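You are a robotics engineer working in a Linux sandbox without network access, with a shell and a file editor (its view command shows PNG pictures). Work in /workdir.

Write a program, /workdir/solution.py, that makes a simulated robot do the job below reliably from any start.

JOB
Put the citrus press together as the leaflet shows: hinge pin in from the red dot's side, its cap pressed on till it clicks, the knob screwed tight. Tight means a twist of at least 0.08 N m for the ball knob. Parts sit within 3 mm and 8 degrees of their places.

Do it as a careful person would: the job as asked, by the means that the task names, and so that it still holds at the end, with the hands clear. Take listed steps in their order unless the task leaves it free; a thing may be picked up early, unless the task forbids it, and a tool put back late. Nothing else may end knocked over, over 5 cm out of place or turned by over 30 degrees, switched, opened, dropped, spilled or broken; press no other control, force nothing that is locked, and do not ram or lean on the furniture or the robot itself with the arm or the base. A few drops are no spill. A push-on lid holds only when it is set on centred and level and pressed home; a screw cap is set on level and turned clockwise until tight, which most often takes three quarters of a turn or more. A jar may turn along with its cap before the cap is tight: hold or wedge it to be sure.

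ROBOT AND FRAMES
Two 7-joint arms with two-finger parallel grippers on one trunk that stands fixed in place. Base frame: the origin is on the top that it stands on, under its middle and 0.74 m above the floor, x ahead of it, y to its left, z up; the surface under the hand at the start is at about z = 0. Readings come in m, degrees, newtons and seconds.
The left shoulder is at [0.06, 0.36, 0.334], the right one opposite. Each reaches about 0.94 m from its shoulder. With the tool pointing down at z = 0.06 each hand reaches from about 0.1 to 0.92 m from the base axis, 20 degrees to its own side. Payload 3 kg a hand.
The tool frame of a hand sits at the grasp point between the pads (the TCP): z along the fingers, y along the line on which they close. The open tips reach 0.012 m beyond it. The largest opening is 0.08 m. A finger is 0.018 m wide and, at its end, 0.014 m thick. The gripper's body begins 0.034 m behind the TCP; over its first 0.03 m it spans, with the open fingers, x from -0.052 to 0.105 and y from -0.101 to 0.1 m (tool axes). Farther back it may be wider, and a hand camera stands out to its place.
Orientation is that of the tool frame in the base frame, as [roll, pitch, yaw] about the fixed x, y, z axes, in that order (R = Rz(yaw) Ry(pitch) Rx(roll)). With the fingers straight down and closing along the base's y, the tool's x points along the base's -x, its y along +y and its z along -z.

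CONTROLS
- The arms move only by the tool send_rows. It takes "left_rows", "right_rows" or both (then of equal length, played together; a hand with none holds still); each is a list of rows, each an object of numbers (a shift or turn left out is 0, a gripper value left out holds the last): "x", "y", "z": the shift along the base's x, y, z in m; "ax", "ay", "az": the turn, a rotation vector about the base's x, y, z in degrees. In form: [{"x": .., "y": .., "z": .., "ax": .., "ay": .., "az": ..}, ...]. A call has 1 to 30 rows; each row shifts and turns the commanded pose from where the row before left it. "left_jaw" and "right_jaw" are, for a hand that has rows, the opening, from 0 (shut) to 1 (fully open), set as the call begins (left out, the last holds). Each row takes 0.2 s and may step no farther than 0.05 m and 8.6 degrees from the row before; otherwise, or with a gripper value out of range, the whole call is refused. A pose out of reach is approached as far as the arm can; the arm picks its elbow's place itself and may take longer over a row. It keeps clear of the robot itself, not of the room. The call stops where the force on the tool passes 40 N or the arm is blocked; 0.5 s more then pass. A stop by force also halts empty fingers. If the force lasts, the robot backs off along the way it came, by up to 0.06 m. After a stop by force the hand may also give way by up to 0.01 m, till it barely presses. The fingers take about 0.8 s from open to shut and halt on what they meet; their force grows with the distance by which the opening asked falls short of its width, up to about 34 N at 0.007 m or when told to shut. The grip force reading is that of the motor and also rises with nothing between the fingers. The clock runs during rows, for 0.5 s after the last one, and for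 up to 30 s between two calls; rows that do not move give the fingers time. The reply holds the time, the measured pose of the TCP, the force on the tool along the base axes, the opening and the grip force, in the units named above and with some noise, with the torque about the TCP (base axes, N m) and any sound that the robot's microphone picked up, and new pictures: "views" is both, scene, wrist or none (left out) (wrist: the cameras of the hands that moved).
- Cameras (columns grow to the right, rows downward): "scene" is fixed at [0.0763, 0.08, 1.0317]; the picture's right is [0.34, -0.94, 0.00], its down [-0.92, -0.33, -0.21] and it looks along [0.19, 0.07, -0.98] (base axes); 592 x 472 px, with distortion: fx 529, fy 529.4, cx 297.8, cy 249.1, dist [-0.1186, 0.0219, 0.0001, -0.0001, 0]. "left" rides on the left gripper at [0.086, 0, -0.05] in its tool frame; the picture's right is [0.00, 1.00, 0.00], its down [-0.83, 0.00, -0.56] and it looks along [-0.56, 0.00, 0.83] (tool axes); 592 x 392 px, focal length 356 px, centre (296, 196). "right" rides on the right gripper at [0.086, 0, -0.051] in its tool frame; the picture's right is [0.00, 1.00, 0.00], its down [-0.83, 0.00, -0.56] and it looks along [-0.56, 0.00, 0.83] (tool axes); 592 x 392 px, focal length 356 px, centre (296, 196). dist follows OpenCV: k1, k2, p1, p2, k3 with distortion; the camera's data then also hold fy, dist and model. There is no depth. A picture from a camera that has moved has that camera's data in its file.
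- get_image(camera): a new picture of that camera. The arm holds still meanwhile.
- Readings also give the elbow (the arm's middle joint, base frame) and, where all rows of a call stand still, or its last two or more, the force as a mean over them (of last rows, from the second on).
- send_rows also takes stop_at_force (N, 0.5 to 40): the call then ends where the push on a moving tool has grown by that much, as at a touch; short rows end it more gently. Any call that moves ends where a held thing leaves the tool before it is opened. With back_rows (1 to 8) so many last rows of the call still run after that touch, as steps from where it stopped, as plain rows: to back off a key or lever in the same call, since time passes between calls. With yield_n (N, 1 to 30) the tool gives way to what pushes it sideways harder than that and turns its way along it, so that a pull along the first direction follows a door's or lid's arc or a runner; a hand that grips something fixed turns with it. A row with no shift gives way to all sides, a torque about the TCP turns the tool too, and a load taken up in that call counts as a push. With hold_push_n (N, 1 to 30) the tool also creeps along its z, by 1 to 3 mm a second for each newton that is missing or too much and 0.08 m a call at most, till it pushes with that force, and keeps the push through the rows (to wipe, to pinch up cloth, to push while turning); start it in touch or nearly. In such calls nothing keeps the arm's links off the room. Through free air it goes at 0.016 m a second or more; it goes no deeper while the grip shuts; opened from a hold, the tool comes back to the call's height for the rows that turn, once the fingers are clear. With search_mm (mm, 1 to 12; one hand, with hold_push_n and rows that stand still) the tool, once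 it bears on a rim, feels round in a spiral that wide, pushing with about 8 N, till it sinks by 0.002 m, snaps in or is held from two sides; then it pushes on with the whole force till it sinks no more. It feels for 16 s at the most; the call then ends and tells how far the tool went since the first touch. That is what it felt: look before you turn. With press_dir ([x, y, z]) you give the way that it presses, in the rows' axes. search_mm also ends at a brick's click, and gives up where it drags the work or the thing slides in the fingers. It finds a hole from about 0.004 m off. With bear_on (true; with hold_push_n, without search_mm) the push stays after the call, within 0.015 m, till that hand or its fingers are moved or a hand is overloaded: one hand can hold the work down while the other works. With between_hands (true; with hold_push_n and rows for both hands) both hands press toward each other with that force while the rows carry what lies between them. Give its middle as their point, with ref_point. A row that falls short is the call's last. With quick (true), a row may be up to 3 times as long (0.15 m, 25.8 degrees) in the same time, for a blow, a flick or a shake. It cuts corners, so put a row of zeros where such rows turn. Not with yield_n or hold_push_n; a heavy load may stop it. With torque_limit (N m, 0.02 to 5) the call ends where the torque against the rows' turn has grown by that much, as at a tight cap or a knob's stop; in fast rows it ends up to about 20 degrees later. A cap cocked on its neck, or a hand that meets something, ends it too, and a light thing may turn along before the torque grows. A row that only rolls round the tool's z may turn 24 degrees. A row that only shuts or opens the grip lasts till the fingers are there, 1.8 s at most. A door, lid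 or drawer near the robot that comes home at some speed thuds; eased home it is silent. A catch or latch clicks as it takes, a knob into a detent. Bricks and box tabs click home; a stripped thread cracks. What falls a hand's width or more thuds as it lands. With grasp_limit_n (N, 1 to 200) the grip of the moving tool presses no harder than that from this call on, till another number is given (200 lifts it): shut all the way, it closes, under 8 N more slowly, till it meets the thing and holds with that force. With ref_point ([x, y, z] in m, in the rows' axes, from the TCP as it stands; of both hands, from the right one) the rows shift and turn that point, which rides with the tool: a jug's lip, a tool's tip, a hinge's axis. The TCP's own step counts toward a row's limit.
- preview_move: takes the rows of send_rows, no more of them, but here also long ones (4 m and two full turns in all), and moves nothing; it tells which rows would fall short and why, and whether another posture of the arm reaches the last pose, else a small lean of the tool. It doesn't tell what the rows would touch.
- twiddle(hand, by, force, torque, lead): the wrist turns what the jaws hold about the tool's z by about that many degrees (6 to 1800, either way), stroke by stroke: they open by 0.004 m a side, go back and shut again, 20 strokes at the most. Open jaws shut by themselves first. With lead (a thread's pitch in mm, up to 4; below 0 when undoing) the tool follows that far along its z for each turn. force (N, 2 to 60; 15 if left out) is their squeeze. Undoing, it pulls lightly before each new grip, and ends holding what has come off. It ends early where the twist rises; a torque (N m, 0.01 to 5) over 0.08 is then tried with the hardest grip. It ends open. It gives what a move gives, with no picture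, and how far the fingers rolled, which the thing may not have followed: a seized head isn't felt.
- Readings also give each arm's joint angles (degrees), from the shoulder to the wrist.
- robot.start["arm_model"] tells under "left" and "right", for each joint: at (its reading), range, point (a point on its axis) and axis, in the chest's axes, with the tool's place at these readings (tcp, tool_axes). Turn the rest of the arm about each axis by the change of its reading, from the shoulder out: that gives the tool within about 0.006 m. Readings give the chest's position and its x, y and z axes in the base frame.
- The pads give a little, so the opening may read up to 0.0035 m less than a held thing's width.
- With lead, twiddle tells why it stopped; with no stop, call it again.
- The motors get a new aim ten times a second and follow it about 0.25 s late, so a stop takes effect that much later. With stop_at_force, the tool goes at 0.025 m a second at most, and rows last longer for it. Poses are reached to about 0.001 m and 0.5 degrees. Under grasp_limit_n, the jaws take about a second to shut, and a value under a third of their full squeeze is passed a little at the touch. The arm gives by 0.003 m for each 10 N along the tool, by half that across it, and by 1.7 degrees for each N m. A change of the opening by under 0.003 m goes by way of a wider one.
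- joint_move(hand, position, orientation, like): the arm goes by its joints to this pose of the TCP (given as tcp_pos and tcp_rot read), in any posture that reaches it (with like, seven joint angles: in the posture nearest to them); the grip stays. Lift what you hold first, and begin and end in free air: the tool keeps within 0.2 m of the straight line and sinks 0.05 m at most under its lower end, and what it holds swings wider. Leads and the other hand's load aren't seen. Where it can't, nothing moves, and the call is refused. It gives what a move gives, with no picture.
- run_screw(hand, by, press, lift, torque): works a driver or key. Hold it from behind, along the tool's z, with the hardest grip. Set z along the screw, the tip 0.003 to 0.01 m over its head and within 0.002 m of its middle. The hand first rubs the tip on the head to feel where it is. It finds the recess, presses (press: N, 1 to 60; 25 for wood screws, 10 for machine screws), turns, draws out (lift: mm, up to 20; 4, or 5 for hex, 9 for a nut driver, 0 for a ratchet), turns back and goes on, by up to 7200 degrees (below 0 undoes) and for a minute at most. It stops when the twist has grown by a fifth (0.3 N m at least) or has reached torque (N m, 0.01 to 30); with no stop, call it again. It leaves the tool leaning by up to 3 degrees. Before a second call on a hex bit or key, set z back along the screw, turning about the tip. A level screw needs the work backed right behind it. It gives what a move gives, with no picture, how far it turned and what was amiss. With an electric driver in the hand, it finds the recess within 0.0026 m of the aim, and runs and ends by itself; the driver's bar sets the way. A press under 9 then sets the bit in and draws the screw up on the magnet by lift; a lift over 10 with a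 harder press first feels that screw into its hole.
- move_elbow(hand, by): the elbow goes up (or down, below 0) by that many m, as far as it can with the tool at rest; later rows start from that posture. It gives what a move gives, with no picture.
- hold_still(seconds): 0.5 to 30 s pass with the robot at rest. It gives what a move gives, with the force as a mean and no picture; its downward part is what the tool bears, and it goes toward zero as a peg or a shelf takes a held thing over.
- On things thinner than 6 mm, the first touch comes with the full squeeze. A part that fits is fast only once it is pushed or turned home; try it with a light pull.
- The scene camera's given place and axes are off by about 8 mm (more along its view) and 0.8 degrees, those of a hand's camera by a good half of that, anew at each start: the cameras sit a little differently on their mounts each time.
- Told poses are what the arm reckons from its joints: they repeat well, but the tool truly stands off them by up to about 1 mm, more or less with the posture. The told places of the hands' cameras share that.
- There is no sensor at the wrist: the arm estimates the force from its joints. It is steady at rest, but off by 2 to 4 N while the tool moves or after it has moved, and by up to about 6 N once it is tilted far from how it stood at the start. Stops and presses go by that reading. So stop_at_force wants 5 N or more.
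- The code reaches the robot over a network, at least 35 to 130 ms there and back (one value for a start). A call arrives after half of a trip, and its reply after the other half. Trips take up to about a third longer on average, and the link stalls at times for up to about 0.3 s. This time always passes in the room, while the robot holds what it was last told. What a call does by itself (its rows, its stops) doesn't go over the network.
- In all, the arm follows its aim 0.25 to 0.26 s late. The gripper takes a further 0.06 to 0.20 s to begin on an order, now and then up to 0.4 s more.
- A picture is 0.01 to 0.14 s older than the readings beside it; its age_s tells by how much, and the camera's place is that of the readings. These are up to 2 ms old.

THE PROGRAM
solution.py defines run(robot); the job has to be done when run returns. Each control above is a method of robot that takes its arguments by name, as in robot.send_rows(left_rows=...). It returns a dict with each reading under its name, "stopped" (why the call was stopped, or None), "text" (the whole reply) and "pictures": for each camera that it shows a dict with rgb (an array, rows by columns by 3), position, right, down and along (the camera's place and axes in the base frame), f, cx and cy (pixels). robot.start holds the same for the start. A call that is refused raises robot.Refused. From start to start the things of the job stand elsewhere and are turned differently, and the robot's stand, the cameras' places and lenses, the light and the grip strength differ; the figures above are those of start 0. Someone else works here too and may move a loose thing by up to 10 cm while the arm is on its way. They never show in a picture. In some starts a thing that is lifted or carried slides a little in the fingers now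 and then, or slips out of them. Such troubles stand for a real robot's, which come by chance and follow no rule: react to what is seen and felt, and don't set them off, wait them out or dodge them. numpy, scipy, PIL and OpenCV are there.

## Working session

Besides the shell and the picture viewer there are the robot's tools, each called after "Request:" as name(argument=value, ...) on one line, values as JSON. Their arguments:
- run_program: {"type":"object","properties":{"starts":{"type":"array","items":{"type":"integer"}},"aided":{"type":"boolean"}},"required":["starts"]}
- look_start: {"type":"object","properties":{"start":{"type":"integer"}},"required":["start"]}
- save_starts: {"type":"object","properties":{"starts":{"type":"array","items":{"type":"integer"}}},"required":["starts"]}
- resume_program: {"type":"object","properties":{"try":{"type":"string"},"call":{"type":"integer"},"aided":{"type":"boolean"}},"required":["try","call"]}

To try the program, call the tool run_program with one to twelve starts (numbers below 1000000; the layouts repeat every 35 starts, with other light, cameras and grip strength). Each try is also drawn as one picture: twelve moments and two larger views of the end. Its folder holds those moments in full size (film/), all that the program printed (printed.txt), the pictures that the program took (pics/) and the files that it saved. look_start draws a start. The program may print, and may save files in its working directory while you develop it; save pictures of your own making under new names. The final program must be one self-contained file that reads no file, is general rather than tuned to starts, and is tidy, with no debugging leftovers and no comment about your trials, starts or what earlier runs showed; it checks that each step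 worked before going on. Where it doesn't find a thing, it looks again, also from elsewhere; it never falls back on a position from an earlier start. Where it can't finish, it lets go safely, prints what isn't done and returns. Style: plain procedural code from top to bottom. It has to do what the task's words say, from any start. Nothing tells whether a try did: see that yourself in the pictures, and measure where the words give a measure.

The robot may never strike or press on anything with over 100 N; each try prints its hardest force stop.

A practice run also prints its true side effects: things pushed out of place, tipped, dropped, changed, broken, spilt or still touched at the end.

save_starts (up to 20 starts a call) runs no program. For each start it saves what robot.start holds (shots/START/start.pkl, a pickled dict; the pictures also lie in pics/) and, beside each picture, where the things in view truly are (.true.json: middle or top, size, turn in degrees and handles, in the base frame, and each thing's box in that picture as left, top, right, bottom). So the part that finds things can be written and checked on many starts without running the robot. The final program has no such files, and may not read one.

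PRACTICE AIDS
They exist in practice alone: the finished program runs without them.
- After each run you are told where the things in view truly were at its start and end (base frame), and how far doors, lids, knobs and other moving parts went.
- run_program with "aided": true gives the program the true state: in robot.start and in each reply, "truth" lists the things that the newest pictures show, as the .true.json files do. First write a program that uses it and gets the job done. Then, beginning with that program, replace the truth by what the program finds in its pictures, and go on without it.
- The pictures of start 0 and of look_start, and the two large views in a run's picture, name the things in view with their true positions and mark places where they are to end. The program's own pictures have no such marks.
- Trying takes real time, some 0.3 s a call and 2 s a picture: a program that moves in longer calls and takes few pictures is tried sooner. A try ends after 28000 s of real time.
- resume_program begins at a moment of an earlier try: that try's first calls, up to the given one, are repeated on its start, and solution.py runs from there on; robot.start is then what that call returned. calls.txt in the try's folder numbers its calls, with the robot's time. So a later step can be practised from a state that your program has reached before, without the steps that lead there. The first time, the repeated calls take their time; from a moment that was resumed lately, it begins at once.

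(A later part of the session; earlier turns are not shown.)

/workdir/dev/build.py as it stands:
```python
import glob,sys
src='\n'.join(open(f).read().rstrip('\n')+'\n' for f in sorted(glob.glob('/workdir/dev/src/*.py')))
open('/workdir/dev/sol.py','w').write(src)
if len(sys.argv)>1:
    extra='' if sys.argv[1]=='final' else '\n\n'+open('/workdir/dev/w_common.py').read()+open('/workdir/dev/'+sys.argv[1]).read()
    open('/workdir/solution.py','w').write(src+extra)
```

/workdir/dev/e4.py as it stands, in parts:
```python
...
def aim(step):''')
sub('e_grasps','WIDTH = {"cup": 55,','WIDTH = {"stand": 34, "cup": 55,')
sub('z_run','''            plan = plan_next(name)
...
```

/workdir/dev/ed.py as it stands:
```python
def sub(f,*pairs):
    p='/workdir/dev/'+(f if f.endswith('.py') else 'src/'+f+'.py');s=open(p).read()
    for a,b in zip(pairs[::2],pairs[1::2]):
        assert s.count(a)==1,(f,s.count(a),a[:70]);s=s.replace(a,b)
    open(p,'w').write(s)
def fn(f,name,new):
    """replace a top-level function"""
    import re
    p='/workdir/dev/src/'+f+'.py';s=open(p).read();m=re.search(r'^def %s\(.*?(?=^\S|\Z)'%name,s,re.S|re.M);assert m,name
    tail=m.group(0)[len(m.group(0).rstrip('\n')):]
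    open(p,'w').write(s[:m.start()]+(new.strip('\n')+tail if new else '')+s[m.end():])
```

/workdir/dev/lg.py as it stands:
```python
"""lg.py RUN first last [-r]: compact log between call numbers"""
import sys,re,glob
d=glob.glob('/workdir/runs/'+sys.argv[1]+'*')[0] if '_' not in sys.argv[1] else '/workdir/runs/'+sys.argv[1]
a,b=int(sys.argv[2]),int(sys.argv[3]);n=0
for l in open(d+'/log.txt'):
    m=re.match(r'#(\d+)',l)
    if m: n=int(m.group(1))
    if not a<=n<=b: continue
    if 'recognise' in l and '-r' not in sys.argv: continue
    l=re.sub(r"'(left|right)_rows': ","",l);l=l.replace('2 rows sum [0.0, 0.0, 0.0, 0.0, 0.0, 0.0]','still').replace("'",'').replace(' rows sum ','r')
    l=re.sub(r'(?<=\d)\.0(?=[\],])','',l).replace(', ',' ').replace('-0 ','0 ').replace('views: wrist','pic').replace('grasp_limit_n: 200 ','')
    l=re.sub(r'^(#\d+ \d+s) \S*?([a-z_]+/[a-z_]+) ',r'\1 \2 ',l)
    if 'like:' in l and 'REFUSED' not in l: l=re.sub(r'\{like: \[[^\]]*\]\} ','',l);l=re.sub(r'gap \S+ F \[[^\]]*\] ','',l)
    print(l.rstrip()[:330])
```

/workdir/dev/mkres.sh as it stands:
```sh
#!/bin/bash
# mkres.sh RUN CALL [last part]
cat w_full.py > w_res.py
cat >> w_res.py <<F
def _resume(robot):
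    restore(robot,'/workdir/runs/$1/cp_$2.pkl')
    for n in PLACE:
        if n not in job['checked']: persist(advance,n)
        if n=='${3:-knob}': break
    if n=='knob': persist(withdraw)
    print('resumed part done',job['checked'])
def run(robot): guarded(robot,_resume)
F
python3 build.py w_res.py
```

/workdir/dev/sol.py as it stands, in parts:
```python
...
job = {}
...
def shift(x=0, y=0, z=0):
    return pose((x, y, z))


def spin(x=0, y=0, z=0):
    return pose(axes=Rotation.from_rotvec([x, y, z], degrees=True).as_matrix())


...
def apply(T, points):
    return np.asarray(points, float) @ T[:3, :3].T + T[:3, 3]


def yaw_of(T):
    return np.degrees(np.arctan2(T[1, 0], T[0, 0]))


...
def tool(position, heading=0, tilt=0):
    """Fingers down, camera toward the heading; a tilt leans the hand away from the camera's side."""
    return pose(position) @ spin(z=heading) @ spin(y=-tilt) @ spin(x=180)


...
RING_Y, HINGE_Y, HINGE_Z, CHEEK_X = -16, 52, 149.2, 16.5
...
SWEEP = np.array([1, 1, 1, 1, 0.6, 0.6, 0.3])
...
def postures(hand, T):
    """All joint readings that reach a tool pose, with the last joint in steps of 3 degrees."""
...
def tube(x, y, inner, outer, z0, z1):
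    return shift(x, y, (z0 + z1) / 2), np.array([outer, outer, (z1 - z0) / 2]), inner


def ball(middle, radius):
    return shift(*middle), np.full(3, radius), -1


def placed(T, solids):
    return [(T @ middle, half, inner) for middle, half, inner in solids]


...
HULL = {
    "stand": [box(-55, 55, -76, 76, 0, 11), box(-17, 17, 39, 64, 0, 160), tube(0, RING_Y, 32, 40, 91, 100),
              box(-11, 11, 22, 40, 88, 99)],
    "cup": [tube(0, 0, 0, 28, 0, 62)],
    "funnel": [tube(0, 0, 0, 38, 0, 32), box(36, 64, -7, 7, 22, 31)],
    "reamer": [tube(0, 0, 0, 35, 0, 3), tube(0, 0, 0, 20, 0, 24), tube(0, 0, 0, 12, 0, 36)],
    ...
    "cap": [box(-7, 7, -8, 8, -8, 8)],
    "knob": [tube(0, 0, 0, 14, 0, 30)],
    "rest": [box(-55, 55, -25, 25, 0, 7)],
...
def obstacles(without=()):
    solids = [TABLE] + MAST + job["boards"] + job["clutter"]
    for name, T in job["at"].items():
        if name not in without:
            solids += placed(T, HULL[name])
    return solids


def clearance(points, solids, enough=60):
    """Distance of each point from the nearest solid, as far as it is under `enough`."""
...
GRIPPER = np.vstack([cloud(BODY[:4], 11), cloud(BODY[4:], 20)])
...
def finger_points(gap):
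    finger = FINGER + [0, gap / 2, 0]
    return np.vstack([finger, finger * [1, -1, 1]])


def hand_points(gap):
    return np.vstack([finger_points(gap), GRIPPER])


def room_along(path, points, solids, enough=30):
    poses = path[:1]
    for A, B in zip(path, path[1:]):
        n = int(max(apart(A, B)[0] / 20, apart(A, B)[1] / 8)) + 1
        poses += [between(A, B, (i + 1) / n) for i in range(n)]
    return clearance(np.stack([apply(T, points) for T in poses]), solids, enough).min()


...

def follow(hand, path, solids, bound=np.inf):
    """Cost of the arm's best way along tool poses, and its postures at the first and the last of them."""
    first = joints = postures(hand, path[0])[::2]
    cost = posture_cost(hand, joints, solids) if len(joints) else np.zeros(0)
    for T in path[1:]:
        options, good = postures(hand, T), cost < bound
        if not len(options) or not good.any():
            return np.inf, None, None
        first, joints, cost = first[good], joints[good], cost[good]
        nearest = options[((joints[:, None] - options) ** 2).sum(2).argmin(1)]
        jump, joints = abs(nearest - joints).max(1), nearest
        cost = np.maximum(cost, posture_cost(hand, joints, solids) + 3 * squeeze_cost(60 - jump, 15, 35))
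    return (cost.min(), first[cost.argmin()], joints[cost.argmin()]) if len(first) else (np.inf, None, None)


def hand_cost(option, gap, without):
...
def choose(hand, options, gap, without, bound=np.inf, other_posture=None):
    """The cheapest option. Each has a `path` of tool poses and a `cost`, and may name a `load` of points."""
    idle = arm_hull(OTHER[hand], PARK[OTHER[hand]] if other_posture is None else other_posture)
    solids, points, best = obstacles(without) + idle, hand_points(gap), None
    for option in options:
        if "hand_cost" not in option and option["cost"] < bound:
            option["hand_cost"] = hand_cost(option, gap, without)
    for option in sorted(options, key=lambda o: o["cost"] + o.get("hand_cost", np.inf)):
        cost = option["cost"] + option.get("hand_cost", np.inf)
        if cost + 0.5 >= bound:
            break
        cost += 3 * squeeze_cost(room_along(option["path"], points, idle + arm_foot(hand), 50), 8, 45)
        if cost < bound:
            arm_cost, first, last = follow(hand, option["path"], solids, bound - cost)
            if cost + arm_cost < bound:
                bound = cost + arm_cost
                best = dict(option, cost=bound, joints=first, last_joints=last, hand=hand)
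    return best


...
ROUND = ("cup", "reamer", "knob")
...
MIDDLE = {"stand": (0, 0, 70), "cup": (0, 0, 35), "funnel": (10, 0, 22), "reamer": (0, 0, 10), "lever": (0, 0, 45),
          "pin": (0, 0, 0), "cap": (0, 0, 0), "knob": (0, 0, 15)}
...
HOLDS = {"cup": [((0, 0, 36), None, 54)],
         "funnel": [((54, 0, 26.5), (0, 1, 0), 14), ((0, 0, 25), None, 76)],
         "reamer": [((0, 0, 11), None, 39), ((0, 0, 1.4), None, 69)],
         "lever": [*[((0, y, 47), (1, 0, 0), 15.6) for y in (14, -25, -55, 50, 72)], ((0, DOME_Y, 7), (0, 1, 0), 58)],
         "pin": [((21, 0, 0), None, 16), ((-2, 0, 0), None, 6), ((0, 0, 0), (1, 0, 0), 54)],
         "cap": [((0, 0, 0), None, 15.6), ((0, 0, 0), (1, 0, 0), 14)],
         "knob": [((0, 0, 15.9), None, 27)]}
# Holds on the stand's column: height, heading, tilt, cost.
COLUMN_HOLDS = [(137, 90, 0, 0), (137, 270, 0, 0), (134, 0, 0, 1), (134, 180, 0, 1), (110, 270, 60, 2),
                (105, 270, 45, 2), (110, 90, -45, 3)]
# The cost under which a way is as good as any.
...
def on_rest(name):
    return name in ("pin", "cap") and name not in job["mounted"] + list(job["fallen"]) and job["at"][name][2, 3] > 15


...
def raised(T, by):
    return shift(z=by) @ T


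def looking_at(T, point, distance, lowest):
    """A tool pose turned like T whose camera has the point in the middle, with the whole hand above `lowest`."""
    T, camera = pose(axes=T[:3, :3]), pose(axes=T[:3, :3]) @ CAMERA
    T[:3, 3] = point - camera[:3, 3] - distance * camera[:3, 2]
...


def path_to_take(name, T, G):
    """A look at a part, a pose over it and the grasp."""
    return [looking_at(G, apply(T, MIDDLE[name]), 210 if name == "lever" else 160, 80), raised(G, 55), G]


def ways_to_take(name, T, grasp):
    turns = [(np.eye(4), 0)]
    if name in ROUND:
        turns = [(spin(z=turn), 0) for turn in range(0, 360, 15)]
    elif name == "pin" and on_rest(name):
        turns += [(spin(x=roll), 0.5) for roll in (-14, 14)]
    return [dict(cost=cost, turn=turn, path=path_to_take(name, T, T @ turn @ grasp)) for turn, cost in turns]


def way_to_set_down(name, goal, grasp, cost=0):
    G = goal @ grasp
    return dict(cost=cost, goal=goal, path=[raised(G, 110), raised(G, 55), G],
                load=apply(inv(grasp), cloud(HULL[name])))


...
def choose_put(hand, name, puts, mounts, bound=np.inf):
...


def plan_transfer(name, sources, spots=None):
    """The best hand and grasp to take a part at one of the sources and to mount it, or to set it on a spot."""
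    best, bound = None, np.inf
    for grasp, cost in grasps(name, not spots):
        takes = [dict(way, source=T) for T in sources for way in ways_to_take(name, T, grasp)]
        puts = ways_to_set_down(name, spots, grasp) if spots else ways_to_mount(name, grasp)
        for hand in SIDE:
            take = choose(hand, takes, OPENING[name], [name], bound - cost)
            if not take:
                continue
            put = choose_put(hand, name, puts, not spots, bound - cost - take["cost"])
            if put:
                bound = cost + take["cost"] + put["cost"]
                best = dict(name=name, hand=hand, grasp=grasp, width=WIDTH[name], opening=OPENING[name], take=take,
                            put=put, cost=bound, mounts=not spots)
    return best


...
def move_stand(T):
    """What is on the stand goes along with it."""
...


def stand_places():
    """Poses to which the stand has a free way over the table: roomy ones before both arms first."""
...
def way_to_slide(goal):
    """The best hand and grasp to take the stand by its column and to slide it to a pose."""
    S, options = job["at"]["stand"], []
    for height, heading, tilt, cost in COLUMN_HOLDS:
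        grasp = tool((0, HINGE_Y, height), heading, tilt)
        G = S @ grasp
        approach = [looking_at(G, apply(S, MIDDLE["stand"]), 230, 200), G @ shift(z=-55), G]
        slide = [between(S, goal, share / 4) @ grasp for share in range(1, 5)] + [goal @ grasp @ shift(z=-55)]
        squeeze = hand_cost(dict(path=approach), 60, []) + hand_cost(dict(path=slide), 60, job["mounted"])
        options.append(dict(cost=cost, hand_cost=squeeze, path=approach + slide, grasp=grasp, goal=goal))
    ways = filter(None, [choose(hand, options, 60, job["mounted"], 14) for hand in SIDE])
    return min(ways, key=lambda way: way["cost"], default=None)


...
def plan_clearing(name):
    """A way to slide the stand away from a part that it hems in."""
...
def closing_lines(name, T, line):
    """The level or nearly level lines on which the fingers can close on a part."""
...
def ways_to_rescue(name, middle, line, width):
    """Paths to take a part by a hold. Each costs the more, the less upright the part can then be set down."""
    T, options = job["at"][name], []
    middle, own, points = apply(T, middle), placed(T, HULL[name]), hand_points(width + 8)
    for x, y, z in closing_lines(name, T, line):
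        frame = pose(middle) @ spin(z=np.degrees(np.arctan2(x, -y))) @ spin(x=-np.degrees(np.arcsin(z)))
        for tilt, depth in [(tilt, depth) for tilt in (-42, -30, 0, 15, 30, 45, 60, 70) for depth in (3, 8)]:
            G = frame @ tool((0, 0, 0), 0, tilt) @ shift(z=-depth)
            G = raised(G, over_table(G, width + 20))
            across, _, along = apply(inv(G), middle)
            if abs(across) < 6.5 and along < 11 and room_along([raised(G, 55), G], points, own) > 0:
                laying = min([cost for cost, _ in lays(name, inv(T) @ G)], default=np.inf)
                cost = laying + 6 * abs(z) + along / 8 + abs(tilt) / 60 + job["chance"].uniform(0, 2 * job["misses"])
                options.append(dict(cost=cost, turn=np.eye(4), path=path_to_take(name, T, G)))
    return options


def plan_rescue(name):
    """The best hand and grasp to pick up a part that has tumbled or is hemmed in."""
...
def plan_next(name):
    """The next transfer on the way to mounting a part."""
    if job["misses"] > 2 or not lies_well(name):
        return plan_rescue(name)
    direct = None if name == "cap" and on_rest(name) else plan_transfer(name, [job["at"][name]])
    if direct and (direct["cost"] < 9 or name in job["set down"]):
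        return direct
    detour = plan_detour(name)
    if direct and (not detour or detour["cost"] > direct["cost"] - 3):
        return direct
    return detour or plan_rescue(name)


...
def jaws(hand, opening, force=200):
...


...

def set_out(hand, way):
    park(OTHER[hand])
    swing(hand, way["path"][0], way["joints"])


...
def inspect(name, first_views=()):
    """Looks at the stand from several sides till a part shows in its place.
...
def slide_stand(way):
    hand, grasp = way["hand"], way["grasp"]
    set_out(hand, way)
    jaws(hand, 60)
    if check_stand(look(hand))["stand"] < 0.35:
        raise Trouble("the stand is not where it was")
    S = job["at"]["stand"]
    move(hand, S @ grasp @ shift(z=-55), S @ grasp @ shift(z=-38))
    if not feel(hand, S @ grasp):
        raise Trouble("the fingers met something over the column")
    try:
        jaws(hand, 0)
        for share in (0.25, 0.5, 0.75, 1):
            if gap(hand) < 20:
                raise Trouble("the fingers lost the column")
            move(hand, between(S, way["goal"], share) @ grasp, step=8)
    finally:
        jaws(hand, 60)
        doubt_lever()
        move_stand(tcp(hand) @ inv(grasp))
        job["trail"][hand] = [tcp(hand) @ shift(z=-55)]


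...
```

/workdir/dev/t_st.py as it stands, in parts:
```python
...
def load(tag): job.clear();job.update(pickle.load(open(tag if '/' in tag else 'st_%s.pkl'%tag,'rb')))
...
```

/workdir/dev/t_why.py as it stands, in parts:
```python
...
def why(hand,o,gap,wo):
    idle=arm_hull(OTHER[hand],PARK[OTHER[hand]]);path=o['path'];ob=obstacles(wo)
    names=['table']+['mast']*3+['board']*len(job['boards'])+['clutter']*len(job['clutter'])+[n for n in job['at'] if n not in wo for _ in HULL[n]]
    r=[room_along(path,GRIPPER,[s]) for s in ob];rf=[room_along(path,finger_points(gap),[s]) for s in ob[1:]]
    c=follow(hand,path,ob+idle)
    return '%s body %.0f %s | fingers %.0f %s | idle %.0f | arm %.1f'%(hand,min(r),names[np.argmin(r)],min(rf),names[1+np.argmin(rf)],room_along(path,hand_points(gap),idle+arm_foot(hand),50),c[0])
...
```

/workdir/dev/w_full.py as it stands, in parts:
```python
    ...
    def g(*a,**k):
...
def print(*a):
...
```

Request:
resume_program(try="041_start28", call=91)

```text
start 28: the program ran to its end; ended at 518 s after 170 calls; force stops 0; side effects: none; picture: runs/044_start28/film.png
truly, at the start (base frame, m): green press stand middle [0.398, 0.178, 0.08], turned -2.0 degrees; juice cup middle [0.336, 0.344, 0.031], turned -144.0 degrees; juice funnel middle [0.523, 0.443, 0.016], turned -54.0 degrees; reamer cone middle [0.236, -0.085, 0.018], turned 9.0 degrees; press lever middle [0.19, 0.118, 0.031], turned -40.0 degrees; hinge pin middle [0.372, -0.006, 0.02], turned -90.0 degrees; pin cap middle [0.382, 0.045, 0.02], turned 56.0 degrees; ball knob middle [0.364, -0.082, 0.015], turned -71.0 degrees; citrus press leaflet middle [0.605, 0.112, 0.133], turned -97.0 degrees; pin rest middle [0.376, 0.011, 0.01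], turned -101.0 degrees; hexagon drive nut middle [0.41, -0.2, 0.007], turned -80.0 degrees; guide bush middle [0.32, -0.2, 0.009], turned -90.0 degrees; brass band middle [0.43, -0.285, 0.004], turned -90.0 degrees; burr ring middle [0.335, -0.28, 0.014], turned -55.0 degrees
truly, at the end (base frame, m): green press stand middle [0.398, 0.178, 0.08], turned -2.0 degrees; juice cup middle [0.398, 0.161, 0.043], turned 34.0 degrees; juice funnel middle [0.385, 0.162, 0.098], turned 178.0 degrees; reamer cone middle [0.398, 0.162, 0.121], turned 72.0 degrees; press lever middle [0.19, 0.118, 0.031], turned -40.0 degrees; hinge pin middle [0.372, -0.006, 0.02], turned -90.0 degrees; pin cap middle [0.382, 0.045, 0.02], turned 56.0 degrees; ball knob middle [0.364, -0.082, 0.015], turned -71.0 degrees; citrus press leaflet middle [0.606, 0.112, 0.133], turned -98.0 degrees; pin rest middle [0.376, 0.011, 0.01], turned -101.0 degrees; hexagon drive nut middle [0.41, -0.2, 0.007], turned -80.0 degrees; guide bush middle [0.32, -0.2, 0.009], turned -90.0 degrees
#261 resumed part done ['cup', 'funnel', 'reamer']
#261 real 312 s, cpu 37 s
```

```bash
cd /workdir/dev; grep -n ">>\|PRINT\|== adv" ../runs/044_start28/log.txt | grep -v recognise | cut -c1-200 | head -40; python3 lg.py 044_start28 91 400 | grep -B1 -A1 glide | grep -v FIT | cut -c1-220 | head -50
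```

```text
1:== advance funnel checkpoint 91
9:  >> search funnel 0.61 [512.0, 298.0, 32.0, -111.0] cpu 1
22:  >> judge funnel 0.72 [523.0, 306.0, 8.0, -109.0] lean 29.7 bottom 0.5 cpu 6
23:  >> study funnel True from [512.0, 298.0, 32.0, -111.0] cpu 6
24:== advance funnel checkpoint 106
39:  >> plan_rescue width 76 tool [-0.02, 0.13, -0.99] cpu 1
40:  >> plan_next funnel left mounts=False cost=7.0 tilt=29 cpu 1
59:== advance funnel checkpoint 126
60:  >> plan_put funnel left mounts=False cost=0.0 tilt=lean 1 cost 1.5 cpu 0
71:== advance funnel checkpoint 133
79:  >> search funnel 0.85 [436.0, 370.0, 0.0, -90.0] cpu 1
91:  >> judge funnel 0.77 [435.0, 370.0, 0.0, -90.0] lean 0.1 bottom 0.1 cpu 4
92:  >> study funnel True from [436.0, 370.0, 0.0, -90.0] cpu 4
93:== advance funnel checkpoint 147
106:  >> plan_slide ['funnel'] None cpu 0
107:  >> plan_next funnel left mounts=False cost=2.9 tilt=30 cpu 1
147:== advance funnel checkpoint 183
166:  >> plan_slide ['funnel'] None cpu 0
167:  >> plan_next funnel right mounts=True cost=2.9 tilt=15 cpu 0
220:  >> inspect funnel True [[0.1, -0.0, 0.0], [0.0, 0.0, 0.0]] cpu 0
221:== advance reamer checkpoint 226
237:  >> plan_slide ['reamer'] None cpu 0
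238:  >> plan_next reamer left mounts=True cost=0.8 tilt=0 cpu 0
284:  >> inspect reamer True [[-0.2, 0.4, -0.0], [-0.0, 0.0, 0.0]] cpu 0
285:PRINT resumed part done ['cup', 'funnel', 'reamer']
  >> plan_put funnel left mounts=False cost=0.0 tilt=lean 1 cost 1.5 cpu 0
#127 277s swing/glide l {4r[-35.3 61.2 18.1 -3.2 13.8 13.2]} -> [476 361.2 110.1] gap 76.2 F [2.3 0.5 -2.1] J [-38 12 38 142 -14 46 32]
#128 278s swing/glide l {4r[-38.2 10.6 31.8 -13.5 10.7 11.4]} -> [437.6 371.5 141.7] gap 76.2 F [2 0.9 -2.7] J [-46 8 39 141 8 61 18]
#129 279s set_down/look l {still pic} -> [437.9 371.7 141.9] gap 76.2 F [1.7 1 -2.8]
--
#165 350s swing/glide l {3r[11.5 1.4 2.9 -6.2 -4.5 -7.3]} -> [446.9 316 88.5] gap 13.5 F [0.2 1.5 -0.5] J [-3 9 0 151 62 42 23]
#166 351s glide/hop l -> [447.1 316.1 88.6] J [-15 9 12 151 61 40 24]
#167 352s swing/glide l {3r[16.8 2.2 14 -7.1 -7.2 -6.4]} -> [463.7 318.1 102.5] gap 13.5 F [0.8 1.5 -3.4] J [-18 10 11 148 63 48 12]
#168 353s glide/hop l -> [463.4 318.1 102.3] J [-37 12 30 148 60 45 13]
#169 356s swing/glide l {9r[-7.9 126.2 -2.1 -0.2 2.6 45.5]} -> [454.8 445 100.2] gap 13.5 F [2.6 1.3 -1] J [-44 7 24 154 90 35 14]
#170 357s glide/hop l -> [455.3 444.6 100.3] J [-53 8 33 154 90 33 14]
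#171 359s swing/glide l {9r[-92.2 104.5 -13.7 -1.7 8.2 45.2]} -> [363.1 549.6 85.9] gap 13.5 F [1 1.6 -2.4] J [-58 4 24 160 119 23 17]
#172 360s glide/hop l -> [363.3 549.6 86.3] J [-74 5 41 159 120 22 15]
#173 363s swing/glide l {9r[-130.8 20.7 -13.3 -6.9 10.7 44.4]} -> [232.4 569.6 73.3] gap 13.5 F [1.7 1.5 -1.9] J [-77 1 32 165 149 10 18]
#174 364s glide/hop l -> [232.5 569.6 73.4] J [-77 1 32 165 149 10 18]
#175 367s swing/glide l {9r[39.5 -144.7 -3.4 -9.2 8.5 -59.3]} -> [272.3 425.8 69.7] gap 13.5 F [2.1 2 -1.8] J [-104 22 87 167 124 -9 9]
#176 368s glide/hop l -> [271.7 425.3 69.6] J [-98 21 73 161 153 -9 -28]
#177 371s swing/glide l {11r[13.1 -119.6 70.8 -11.9 -12.6 -60.6]} -> [284.7 305.1 140.7] gap 13.5 F [2.3 0.5 -2] J [-96 51 96 160 139 -33 -52]
#178 372s glide/hop l -> [285.2 305.6 140.6] J [-96 42 91 157 154 -29 -70]
#179 373s set_down/look l {still pic} -> [285.1 305.6 140.5] gap 13.5 F [1.9 1.6 -2.1]
--
#212 432s swing/glide r {6r[33.7 13 88 -6.1 1.3 11.9]} -> [318.9 320.2 172.8] gap 13.5 F [0 0.7 -1.9] J [36 47 41 88 -28 51 -198]
#213 434s swing/glide r {6r[26.6 -37.5 39.5 0.8 1.7 -29.9]} -> [345.2 283 212.4] gap 13.5 F [-1.3 0.6 0] J [33 36 38 97 -23 46 -174]
#214 435s glide/hop r -> [345.5 283.4 212.5] J [43 32 26 97 -12 44 -180]
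#215 437s swing/glide r {6r[39.9 -48.3 56.8 5.5 3.8 -33]} -> [385.4 234.5 269.1] gap 13.5 F [-1.1 -0.4 -0.3] J [40 20 22 107 -4 39 -156]
#216 439s swing/glide r {6r[-21.6 -70.3 -17.6 -6.5 -2.6 -20.4]} -> [363.7 164.2 251.6] gap 13.5 F [0.3 0.8 -0.9] J [44 11 17 120 -13 39 -129]
#217 440s swing/glide r {6r[-20.6 -75.9 -16.3 -2.7 -4.6 -20.5]} -> [343.6 88.7 235.4] gap 13.5 F [0.3 -0.5 0.4] J [46 2 14 134 -22 39 -102]
#218 442s look_at_load/look r {still pic} -> [343.5 88.5 235.9] gap 13.5 F [0.3 -0.1 0.5]
--
#247 497s swing/glide l {6r[79.2 56.1 81 -3.3 3 19.1]} -> [315 -28.3 153] gap 38.5 F [1.8 -0.4 -0.2] J [52 4 5 145 8 29 -110]
#248 499s glide/hop l -> [314.8 -29.2 153.1] J [38 4 18 146 6 29 -108]
#249 501s swing/glide l {6r[56.2 86.3 54.5 0.1 -0.1 18]} -> [370.5 57.7 207.2] gap 38.5 F [1.2 -0.5 -1.5] J [31 -9 13 150 9 37 -105]
#250 502s glide/hop l -> [370.8 57 208] J [12 -10 33 150 15 38 -108]
#251 504s swing/glide l {6r[27 104.4 15 4.4 0 18.9]} -> [397.8 162 222.5] gap 38.0 F [1.4 -0.5 -1] J [5 -19 26 155 12 43 -101]
#252 505s glide/hop l -> [397.7 161.7 222.2] J [-13 -24 45 154 24 45 -109]
#253 506s look_at_load/look l {still pic} -> [397.8 161.8 222.5] gap 38.0 F [2.1 1.1 -0.2]
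```

```bash
cd /workdir/dev; cat > /tmp/e5.py <<'E'
import sys; sys.path.insert(0,'/workdir/dev')
from ed import *
sub('d_plan','''def follow(hand, path, solids, bound=np.inf):
    """Cost of the arm's best way along tool poses, and its postures at the first and the last of them."""''',
'''def follow(hand, path, solids, bound, before):
    """Cost of the arm's best way along tool poses, and its first and last postures. A far `before` posture costs."""''',
'''    return (cost.min(), first''','''    if before is not None:
        cost = cost + abs(first - before) @ SWEEP / 170
    return (cost.min(), first''',
'follow(hand, option["path"], solids, bound - cost)','follow(hand, option["path"], solids, bound - cost, option.get("before"))')
sub('e_grasps','''            put = choose_put(hand, name, puts, not spots''','''            for put in puts:
                put["before"] = take["last_joints"]
            put = choose_put(hand, name, puts, not spots''','direct["cost"] < 9 or','direct["cost"] < 10 or')
sub('t_why.py','follow(hand,path,ob+idle)','follow(hand,path,ob+idle,np.inf,None)')
E
python3 /tmp/e5.py; ./mkres.sh 041_start29 319; python3 t_names.py | tail -2
```

```text
unused {'_', 'run'}
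long lines []
```

Request:
resume_program(try="041_start29", call=319)

```text
start 29: the program ran to its end; ended at 922 s after 96 calls; force stops 0; side effects: none; picture: runs/045_start29/film.png
truly, at the start (base frame, m): green press stand middle [0.34, 0.118, 0.08], turned 90.0 degrees; juice cup middle [0.281, 0.381, 0.031], turned -99.0 degrees; juice funnel middle [0.396, 0.373, 0.016], turned 165.0 degrees; reamer cone middle [0.154, 0.033, 0.018], turned -152.0 degrees; press lever middle [0.311, 0.268, 0.031], turned -95.0 degrees; hinge pin middle [0.322, -0.043, 0.02], turned -89.0 degrees; pin cap middle [0.331, 0.008, 0.02], turned 57.0 degrees; ball knob middle [0.225, -0.059, 0.015], turned 3.0 degrees; citrus press leaflet middle [0.576, 0.168, 0.133], turned -90.0 degrees; pin rest middle [0.325, -0.025, 0.01], turned -101.0 degrees; hexagon drive nut middle [0.36, -0.25, 0.007], turned -80.0 degrees
truly, at the end (base frame, m): green press stand middle [0.34, 0.118, 0.08], turned 90.0 degrees; juice cup middle [0.356, 0.117, 0.043], turned 99.0 degrees; juice funnel middle [0.356, 0.105, 0.098], turned -90.0 degrees; reamer cone middle [0.356, 0.118, 0.121], turned -15.0 degrees; press lever middle [0.376, 0.119, 0.137], turned 91.0 degrees; hinge pin middle [0.288, 0.12, 0.149], turned 177.0 degrees; pin cap middle [0.288, 0.093, 0.149], turned -179.0 degrees; ball knob middle [0.464, 0.076, 0.014], turned -150.0 degrees; citrus press leaflet middle [0.576, 0.168, 0.133], turned -90.0 degrees; salt mill leaflet middle [0.574, -0.46, 0.133], turned -90.0 degrees; pin rest middle [0.326, -0.025, 0.01], turned -101.0 degrees; mill spindle middle [0.405, -0.516, 0.027], turned -90.0 degrees
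#347 ~hands find no room to take the knob.
#415 FAILED Trouble('a step failed too often') persist:2219 < _resume:2339 < guarded:2290
#415 real 449 s, cpu 227 s
```

```bash
cd /workdir/dev; grep -n ">>\|PRINT\|== adv" ../runs/045_start29/log.txt | grep -v recognise | cut -c1-200 | head -14; python3 lg.py 045_start29 319 350 | grep -v FIT | cut -c1-150 | head -60; python3 - <<'E'
from PIL import Image
import glob
fs=sorted(glob.glob('/workdir/runs/045_start29/v_*.png'),key=lambda f:int(f.split('_')[-1][:-4]))
print([f.split('/')[-1] for f in fs[:14]])
E
```

```text
1:== advance knob checkpoint 319
20:  >> inspect knob False False cpu 3
24:  >> search knob 0.75 [460.0, 78.0, 30.0, 180.0] cpu 0
39:  >> judge knob 0.73 [450.0, 82.0, 9.0, -28.0] lean 69.7 bottom 0.4 cpu 3
40:  >> study knob True from [460.0, 78.0, 30.0, 180.0] cpu 3
41:== advance knob checkpoint 343
47:PRINT Trying again, since the hands find no room to take the knob.
48:== advance knob checkpoint 347
52:PRINT Trying again, since the hands find no room to take the knob.
53:== advance knob checkpoint 349
57:PRINT Trying again, since the hands find no room to take the knob.
58:== advance knob checkpoint 351
62:PRINT Trying again, since the hands find no room to take the knob.
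63:== advance knob checkpoint 353
#320 595s swing/hop l -> [489.2 43.4 342.9] J [-6 -8 48 126 -23 55 -12]
#321 597s swing/hop l -> [422.1 117.3 410] J [-13 -3 38 109 16 105 25]
#322 598s look_down/look l {still pic} -> [422.1 117.3 410] gap 0.0 F [-0.8 -0.9 -0.3]
#323 600s swing/hop l -> [383.2 107.5 315] J [10 -10 22 130 14 82 27]
#324 601s swing/hop l -> [328.9 117.6 235.6] J [32 -18 6 151 13 59 30]
#325 602s look_from/look l {still pic} -> [329 117.4 235.7] gap 0.0 F [0.8 -0.1 -0.4]
#326 606s swing/hop l -> [339.6 129.8 235.8] J [32 -19 12 152 -8 57 -42]
#327 606s look_from/look l {still pic} -> [339.6 129.8 235.8] gap 0.0 F [-0.9 0.2 -0.3]
#328 611s swing/hop l -> [340.1 106.4 235.1] J [0 -32 42 160 49 46 94]
#329 612s look_from/look l {still pic} -> [340 106.3 235.1] gap 0.0 F [-0.1 0.2 0.3]
#330 616s swing/hop l -> [334.3 125.2 298] J [45 -36 -5 160 -4 48 -2]
#331 619s swing/hop l -> [352 118.4 234.8] J [90 -38 -52 160 -56 49 -98]
#332 620s look_from/look l {still pic} -> [352.1 118.5 234.9] gap 0.0 F [-0.2 -0.2 1.2]
  >> inspect knob False False cpu 3
#333 623s swing/hop l -> [474.2 132 378.2] J [54 -10 -18 122 -20 78 -31]
#334 625s swing/hop l -> [481.2 11 410] J [20 17 15 84 15 107 36]
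#335 626s look_down/look l {still pic} -> [481.1 10.9 410.2] gap 0.0 F [-0.4 -0.2 -0.1]
  >> search knob 0.75 [460 78 30 180] cpu 0
#336 628s swing/hop l -> [467 71.1 144.6] J [35 18 1 123 -2 59 -3]
#337 629s look_from/look l {still pic} -> [467 71.1 144.6] gap 0.0 F [0.2 0.1 0.2]
#338 630s swing/hop l -> [459.9 77.7 144.3] J [35 14 1 128 -2 53 -4]
#339 631s look_from/look l {still pic} -> [460 77.6 144.3] gap 0.0 F [-1.7 -0.3 0.1]
#340 634s swing/hop l -> [264.7 -92.7 88.5] J [47 24 15 124 8 50 -76]
#341 637s swing/hop l -> [465.1 73.6 200.5] J [60 3 -24 136 -4 41 -171]
#342 638s swing/hop l -> [485.8 55.4 140.8] J [39 14 -4 133 1 34 -186]
#343 639s look_from/look l {still pic} -> [485.6 55.4 141] gap 0.0 F [0.3 0.7 0.3]
  >> judge knob 0.73 [450 82 9 -28] lean 69.7 bottom 0.4 cpu 3
  >> study knob True from [460 78 30 180] cpu 3
== advance knob checkpoint 343
#344 644s swing/hop l -> [444.3 26.6 275] J [41 -8 0 142 4 32 -170]
#345 646s swing/hop l -> [452.9 74.2 321.1] J [14 -6 19 125 10 68 -73]
#346 650s swing/hop l -> [421.1 118.3 410.2] J [-17 -4 42 109 16 105 24]
#347 650s look_down/look l {still pic} -> [421.3 118.4 410.2] gap 0.0 F [-0.3 -0.2 0.1]
PRINT Trying again since the hands find no room to take the knob.
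== advance knob checkpoint 347
#348 657s swing/hop l -> [421.3 118.4 410.2] J [-17 -4 42 109 16 105 24]
#349 658s look_down/look l {still pic} -> [421.3 118.4 410.3] gap 0.0 F [-0.1 -0.2 0]
PRINT Trying again since the hands find no room to take the knob.
== advance knob checkpoint 349
#350 663s swing/hop l -> [421.3 118.4 410.2] J [-17 -4 42 109 16 105 24]
['v_322.png', 'v_325.png', 'v_327.png', 'v_329.png', 'v_332.png', 'v_335.png', 'v_337.png', 'v_339.png', 'v_343.png', 'v_347.png', 'v_349.png', 'v_351.png', 'v_353.png', 'v_355.png']
```

```bash
cd /workdir/dev; python3 - <<'E'
from montage import montage
import cv2
ims=[cv2.imread('/workdir/runs/045_start29/v_%d.png'%n)[:,:,::-1] for n in (335,337,343,322)]
import inspect,montage as m;print(inspect.getsource(m))
E
```

```text
import sys, numpy as np
from PIL import Image, ImageDraw
def montage(files, out, cols=3, scale=1.0, labels=None):
    ims=[Image.open(f).convert('RGB') if isinstance(f,str) else f for f in files]
    w=max(i.width for i in ims); h=max(i.height for i in ims)
    w=int(w*scale);h=int(h*scale)
    rows=(len(ims)+cols-1)//cols
    M=Image.new('RGB',(w*cols,h*rows))
    for k,i in enumerate(ims):
        i=i.resize((int(i.width*scale),int(i.height*scale)),Image.LANCZOS)
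        d=ImageDraw.Draw(i); d.text((3,3),str(labels[k]) if labels else (files[k][-28:] if isinstance(files[k],str) else ''),fill=(255,255,0))
        M.paste(i,((k%cols)*w,(k//cols)*h))
    M.save(out)
if __name__=='__main__':
    montage(sys.argv[4:],sys.argv[1],int(sys.argv[2]),float(sys.argv[3]))
```

```bash
cd /workdir/dev; R=/workdir/runs/045_start29; python3 montage.py m1.png 2 0.8 $R/v_335.png $R/v_337.png $R/v_343.png $R/v_322.png; cat > /tmp/t3.py <<'E'
import sys;sys.path.insert(0,'/workdir/dev')
from t_st import *
load('/workdir/runs/045_start29/cp_343.pkl')
o=ways_to_rescue('knob',*HOLDS['knob'][0]);print(len(o))
T=job['at']['knob'];print(apply(T,MIDDLE['knob']),[np.round(b[0][:3,3]) for b in job['boards']])
def parts(x):
    idle=[];ob=obstacles(['knob']);names=['table']+['mast']*3+['board']*len(job['boards'])+['clutter']*len(job['clutter'])+[n for n in job['at'] if n not in ['knob'] for _ in HULL[n]]
    out=[]
    for P in (x['path'][:1],x['path'][1:]):
        r=[room_along(P,hand_points(43),[s]) for s in ob[1:]];out.append((round(min(r)),names[1+np.argmin(r)]))
    return out
r=[(parts(x),x) for x in o];r.sort(key=lambda a:-a[0][1][0])
for p,x in r[:12]: print(p,round(x['cost'],1),np.round(x['path'][2][:3,2],2),np.round(x['path'][2][:3,0],2),hand_cost(x,43,['knob']))
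P=list(stand_places());print(len(P),[(np.round(g[:2,3]),bool(way_to_slide(g))) for g in P[:10]])
E
python3 /tmp/t3.py
```

```text
60
[462.9044417   75.80015981  14.36207904] [array([584., 166., 115.]), array([643., 166.,  75.]), array([786.,   0., 600.]), array([ 581., -398.,  115.]), array([ 640., -398.,   75.]), array([782.,   0., 600.])]
[(-1, 'board'), (-1, 'board')] 1.6 [-0.44  0.23 -0.87] [ 0.77 -0.4  -0.5 ] inf
[(-1, 'board'), (-1, 'board')] 2.2 [-0.44  0.23 -0.87] [ 0.77 -0.4  -0.5 ] inf
[(-1, 'board'), (-1, 'board')] 5.3 [-0. -0. -1.] [ 0.89 -0.46  0.  ] inf
[(-1, 'board'), (-1, 'board')] 5.8 [-0. -0. -1.] [ 0.89 -0.46  0.  ] inf
[(-1, 'lever'), (-1, 'board')] 9.5 [ 0.23 -0.12 -0.97] [ 0.86 -0.44  0.26] inf
[(-1, 'lever'), (-1, 'board')] 9.5 [ 0.23 -0.12 -0.97] [ 0.86 -0.44  0.26] inf
[(-1, 'stand'), (-1, 'board')] 23.9 [ 0.44 -0.23 -0.87] [ 0.77 -0.4   0.5 ] inf
[(-1, 'stand'), (-1, 'board')] 24.3 [ 0.44 -0.23 -0.87] [ 0.77 -0.4   0.5 ] inf
[(-1, 'stand'), (-1, 'board')] 27.7 [ 0.63 -0.32 -0.71] [ 0.63 -0.32  0.71] inf
[(-1, 'stand'), (-1, 'board')] 27.6 [ 0.63 -0.32 -0.71] [ 0.63 -0.32  0.71] inf
[(-1, 'board'), (-1, 'board')] 4.4 [-0.49  0.11 -0.87] [ 0.85 -0.18 -0.5 ] inf
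[(-1, 'board'), (-1, 'board')] 5.0 [-0.49  0.11 -0.87] [ 0.85 -0.18 -0.5 ] inf
42 [(array([310., 148.]), False), (array([340., 178.]), False), (array([340., 178.]), False), (array([250., 118.]), False), (array([280., 178.]), False), (array([280., 178.]), False), (array([250., 148.]), False), (array([340., 208.]), False), (array([280., 178.]), False), (array([280., 178.]), False)]
```

View /workdir/dev/m1.png

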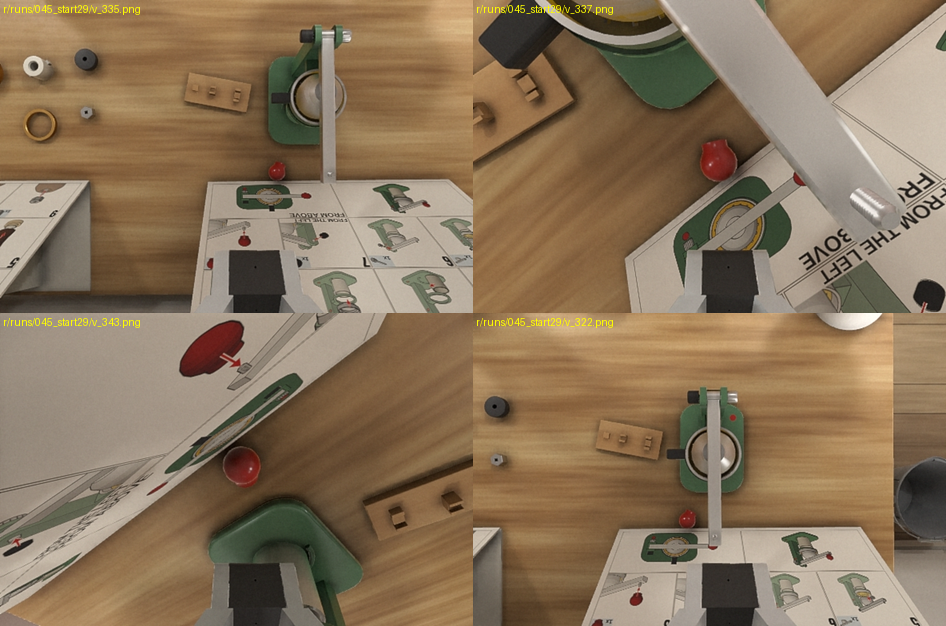

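```bash
cd /workdir/dev; cat > /tmp/t4.py <<'E'
import sys;sys.path.insert(0,'/workdir/dev')
from t_st import *
load('/workdir/runs/045_start29/cp_343.pkl')
S=job['at']['stand'];names=[n+str(i) for n in job['mounted'] for i in range(len(HULL[n]))];sol_=[s for n in job['mounted'] for s in placed(job['at'][n],HULL[n])]
for side,heading in((1,180),(-1,0)):
 for tilt in (45,60,75):
  for x,z in((10,129),(12,130),(14,130),(12,127),(14,128)):
    G=S@tool((side*x,52,z),heading,tilt);p=[G@shift(z=-55),G]
    rf=[room_along(p,finger_points(35),[s]) for s in sol_];rb=[room_along(p,GRIPPER,[s]) for s in sol_]
    print(side,tilt,x,z,'fingers %.1f %s body %.1f %s'%(min(rf),names[np.argmin(rf)],min(rb),names[np.argmin(rb)]),'cost %.1f'%hand_cost(dict(path=p),35,[]))
E
python3 /tmp/t4.py
```

```text
1 45 10 129 fingers 0.4 funnel0 body 2.9 pin1 cost inf
1 45 12 130 fingers 1.4 funnel0 body 3.9 pin1 cost inf
1 45 14 130 fingers 1.4 funnel0 body 4.5 pin1 cost inf
1 45 12 127 fingers -1.0 funnel0 body 0.9 pin1 cost inf
1 45 14 128 fingers 0.2 funnel0 body 2.9 pin1 cost inf
1 60 10 129 fingers 1.4 funnel0 body 5.6 pin1 cost inf
1 60 12 130 fingers 2.4 funnel0 body 7.6 pin1 cost 3.3
1 60 14 130 fingers 2.4 funnel0 body 8.5 pin1 cost 3.0
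1 60 12 127 fingers -1.0 funnel0 body 4.9 pin1 cost inf
1 60 14 128 fingers 0.4 funnel0 body 6.9 pin1 cost inf
1 75 10 129 fingers 3.4 funnel0 body 8.9 pin1 cost 2.5
1 75 12 130 fingers 3.9 lever0 body 10.9 pin1 cost 1.8
1 75 14 130 fingers 4.4 funnel0 body 12.9 pin1 cost 1.3
1 75 12 127 fingers 1.4 funnel0 body 10.9 pin1 cost inf
1 75 14 128 fingers 2.4 funnel0 body 12.9 pin1 cost 2.0
-1 45 10 129 fingers 0.4 funnel0 body 2.9 cap0 cost inf
-1 45 12 130 fingers 1.4 funnel0 body 3.9 cap0 cost inf
-1 45 14 130 fingers 1.4 funnel0 body 3.9 cap0 cost inf
-1 45 12 127 fingers -1.0 funnel0 body 0.9 cap0 cost inf
-1 45 14 128 fingers 0.5 funnel0 body 1.9 cap0 cost inf
-1 60 10 129 fingers 1.4 funnel0 body 3.6 cap0 cost inf
-1 60 12 130 fingers 2.4 funnel0 body 5.6 cap0 cost 4.0
-1 60 14 130 fingers 2.4 funnel0 body 7.6 cap0 cost 3.3
-1 60 12 127 fingers -1.0 funnel0 body 4.2 cap0 cost inf
-1 60 14 128 fingers 0.4 funnel0 body 5.8 cap0 cost inf
-1 75 10 129 fingers 3.4 funnel0 body 5.7 funnel1 cost 3.6
-1 75 12 130 fingers 4.0 lever0 body 6.7 funnel1 cost 3.1
-1 75 14 130 fingers 4.4 funnel0 body 6.7 funnel1 cost 2.9
-1 75 12 127 fingers 1.4 funnel0 body 3.7 funnel1 cost inf
-1 75 14 128 fingers 2.4 funnel0 body 4.7 funnel1 cost 4.4
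```

```bash
cd /workdir/dev; cat > /tmp/e6.py <<'E'
import sys; sys.path.insert(0,'/workdir/dev')
from ed import *
sub('e_grasps','''# Holds on the stand's column: height, heading, tilt, cost.
COLUMN_HOLDS = [(137, 90, 0, 0), (137, 270, 0, 0), (134, 0, 0, 1), (134, 180, 0, 1), (110, 270, 60, 2),
                (105, 270, 45, 2), (110, 90, -45, 3)]''',
'''# Holds on the stand's column: x, z, heading, tilt, opening, cost.
COLUMN_HOLDS = [(0, 137, 90, 0, 60, 0), (0, 137, 270, 0, 60, 0), (0, 134, 0, 0, 60, 1), (0, 134, 180, 0, 60, 1),
                (0, 110, 270, 60, 60, 2), (0, 105, 270, 45, 60, 2), (14, 131, 180, 60, 35, 0), (14, 131, 180, 75, 35, 1),
                (-14, 131, 0, 60, 35, 0), (-14, 131, 0, 75, 35, 1)]''',
'''    for height, heading, tilt, cost in COLUMN_HOLDS:
        grasp = tool((0, HINGE_Y, height), heading, tilt)''','''    for x, z, heading, tilt, opening, cost in COLUMN_HOLDS:
        grasp = tool((x, HINGE_Y, z), heading, tilt)''',
'''        squeeze = hand_cost(dict(path=approach), 60, []) + hand_cost(dict(path=slide), 60, job["mounted"])
        options.append(dict(cost=cost, hand_cost=squeeze, path=approach + slide, grasp=grasp, goal=goal))''',
'''        cost += hand_cost(dict(path=approach), opening, [])
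        cost += hand_cost(dict(path=slide), opening, job["mounted"]) if cost < np.inf else 0
        options.append(dict(cost=cost, hand_cost=0, path=approach + slide, grasp=grasp, goal=goal, opening=opening))''')
sub('j_steps','''    set_out(hand, way)
    jaws(hand, 60)''','''    set_out(hand, way)
    jaws(hand, way["opening"])''','''        jaws(hand, 60)
        doubt''','''        jaws(hand, way["opening"])
        doubt''')
sub('e_grasps','''(0, 105, 270, 45, 60, 2), (14, 131, 180, 60, 35, 0), (14, 131, 180, 75, 35, 1),
                (-14, 131, 0, 60, 35, 0), (-14, 131, 0, 75, 35, 1)]''','''(0, 105, 270, 45, 60, 2), (14, 131, 180, 60, 35, 0),
                (14, 131, 180, 75, 35, 1), (-14, 131, 0, 60, 35, 0), (-14, 131, 0, 75, 35, 1)]''')
E
python3 /tmp/e6.py; ./mkres.sh 045_start29 343; python3 t_names.py | tail -2; cat > /tmp/t5.py <<'E'
import sys;sys.path.insert(0,'/workdir/dev')
from t_st import *
import time
load('/workdir/runs/045_start29/cp_343.pkl');t0=time.time()
w=plan_clearing('knob');print(w['hand'],w['cost'],np.round(w['grasp'],1),np.round(w['goal'][:2,3]),yaw_of(w['goal']),time.time()-t0)
move_stand(w['goal']);p=plan_rescue('knob');print(p and p['cost'],time.time()-t0)
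E
python3 /tmp/t5.py
```

```text
unused {'_', 'run'}
long lines []
left 3.2479198644249254 [[  0.5  -0.    0.9 -14. ]
 [  0.   -1.   -0.   52. ]
 [  0.9   0.   -0.5 131. ]
 [  0.    0.    0.    1. ]] [250. 118.] 120.0011390574992 1.4594004154205322
None 2.040001392364502
```

```bash
cd /workdir/dev; cat >> /tmp/t5.py <<'E'
o=ways_to_rescue('knob',*HOLDS['knob'][0]);print(len(o),len(closing_lines('knob',job['at']['knob'],None)))
ob=obstacles(['knob']);names=['table']+['mast']*3+['board%d'%i for i in range(len(job['boards']))]+['clutter']*len(job['clutter'])+[n for n in job['at'] if n not in ['knob'] for _ in HULL[n]]
def parts(x):
    out=[]
    for P,pts in ((x['path'][:1],GRIPPER),(x['path'][1:],GRIPPER),(x['path'][1:],finger_points(43))):
        r=[room_along(P,pts,[s]) for s in ob[1:]];out.append((round(min(r)),names[1+np.argmin(r)]))
    return out
r=[(parts(x),x) for x in o];r.sort(key=lambda a:-min(a[0][1][0],a[0][2][0]))
for p,x in r[:8]: print(p,round(x['cost'],1),np.round(x['path'][2][:3,2],2),np.round(x['path'][2][:3,0],2),hand_cost(x,43,['knob']))
print(clearance(apply(job['at']['knob'],MIDDLE['knob'])[None],job['boards']))
E
python3 /tmp/t5.py | tail -11
```

```text
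None 2.7002644538879395
60 24
[(-1, 'stand'), (9, 'stand'), (3, 'board0')] 27.5 [ 0.49 -0.11 -0.87] [-0.85  0.18 -0.5 ] inf
[(-1, 'lever'), (1, 'lever'), (3, 'board0')] 24.4 [ 0.49 -0.11 -0.87] [ 0.85 -0.18  0.5 ] inf
[(-1, 'lever'), (0, 'lever'), (0, 'board0')] 27.8 [ 0.69 -0.15 -0.71] [ 0.69 -0.15  0.71] inf
[(-1, 'board0'), (-1, 'board0'), (-1, 'board0')] 1.6 [-0.44  0.23 -0.87] [ 0.77 -0.4  -0.5 ] inf
[(-1, 'board0'), (-1, 'board0'), (-1, 'board0')] 2.2 [-0.44  0.23 -0.87] [ 0.77 -0.4  -0.5 ] inf
[(-1, 'board0'), (-1, 'board0'), (-1, 'board0')] 5.3 [-0. -0. -1.] [ 0.89 -0.46  0.  ] inf
[(-1, 'board0'), (-1, 'board0'), (-1, 'board0')] 5.8 [-0. -0. -1.] [ 0.89 -0.46  0.  ] inf
[(25, 'lever'), (-1, 'board0'), (-1, 'board0')] 9.5 [ 0.23 -0.12 -0.97] [ 0.86 -0.44  0.26] inf
[18.25417649]
```

```bash
cd /workdir/dev; cat > /tmp/e7.py <<'E'
import sys; sys.path.insert(0,'/workdir/dev')
from ed import *
sub('d_plan','"knob": [tube(0, 0, 0, 14, 0, 30)]','"knob": [ball((0, 0, 16), 14), tube(0, 0, 0, 9, 0, 6)]')
fn('e_grasps','path_to_take','')
fn('e_grasps','ways_to_take','''
def ways_to_take(name, T, grasp):
    """Paths to a part that stands on the table: a look, a pose over it and the grasp."""
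    turns, options = [(np.eye(4), 0)], []
    if name in ROUND:
        turns = [(spin(z=turn), 0) for turn in range(0, 360, 15)]
    elif name == "pin" and on_rest(name):
        turns += [(spin(x=roll), 0.5) for roll in (-14, 14)]
    for turn, cost in turns:
        G = T @ turn @ grasp
        look = looking_at(G, apply(T, MIDDLE[name]), 210 if name == "lever" else 160, 80)
        options.append(dict(cost=cost, turn=turn, path=[look, raised(G, 55), G]))
    return options
''')
sub('e_grasps','path=path_to_take(name, T, G)))','path=[raised(G, 55) @ shift(z=-20), raised(G, 55), G]))')
E
python3 /tmp/e7.py; ./mkres.sh 045_start29 343; python3 t_names.py | tail -2; python3 /tmp/t5.py | tail -12
```

```text
unused {'_', 'run'}
long lines []
 [  0.    0.    0.    1. ]] [250. 118.] 120.0011390574992 1.5408604145050049
26.099979598818674 3.492097854614258
214 24
[(17, 'lever'), (14, 'lever'), (8, 'board0')] 24.9 [ 0.5   0.02 -0.87] [0.87 0.04 0.5 ] 0.3389647929608806
[(17, 'lever'), (18, 'lever'), (8, 'board0')] 27.6 [ 0.5   0.02 -0.87] [-0.87 -0.04 -0.5 ] 0.5483754393004603
[(18, 'lever'), (11, 'board0'), (4, 'board0')] 24.7 [ 0.5   0.02 -0.87] [0.87 0.04 0.5 ] 1.8896736729991472
[(18, 'lever'), (19, 'stand'), (4, 'board0')] 27.3 [ 0.5   0.02 -0.87] [-0.87 -0.04 -0.5 ] 2.5943713325632847
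[(22, 'stand'), (9, 'stand'), (3, 'board0')] 27.5 [ 0.49 -0.11 -0.87] [-0.85  0.18 -0.5 ] 2.416989691861778
[(9, 'lever'), (1, 'lever'), (3, 'board0')] 24.4 [ 0.49 -0.11 -0.87] [ 0.85 -0.18  0.5 ] inf
[(-1, 'lever'), (1, 'lever'), (5, 'board0')] 27.8 [ 0.71  0.03 -0.71] [0.71 0.03 0.71] inf
[(22, 'lever'), (10, 'funnel'), (1, 'board0')] 25.6 [ 0.48  0.15 -0.87] [0.82 0.26 0.5 ] inf
[18.25417649]
```

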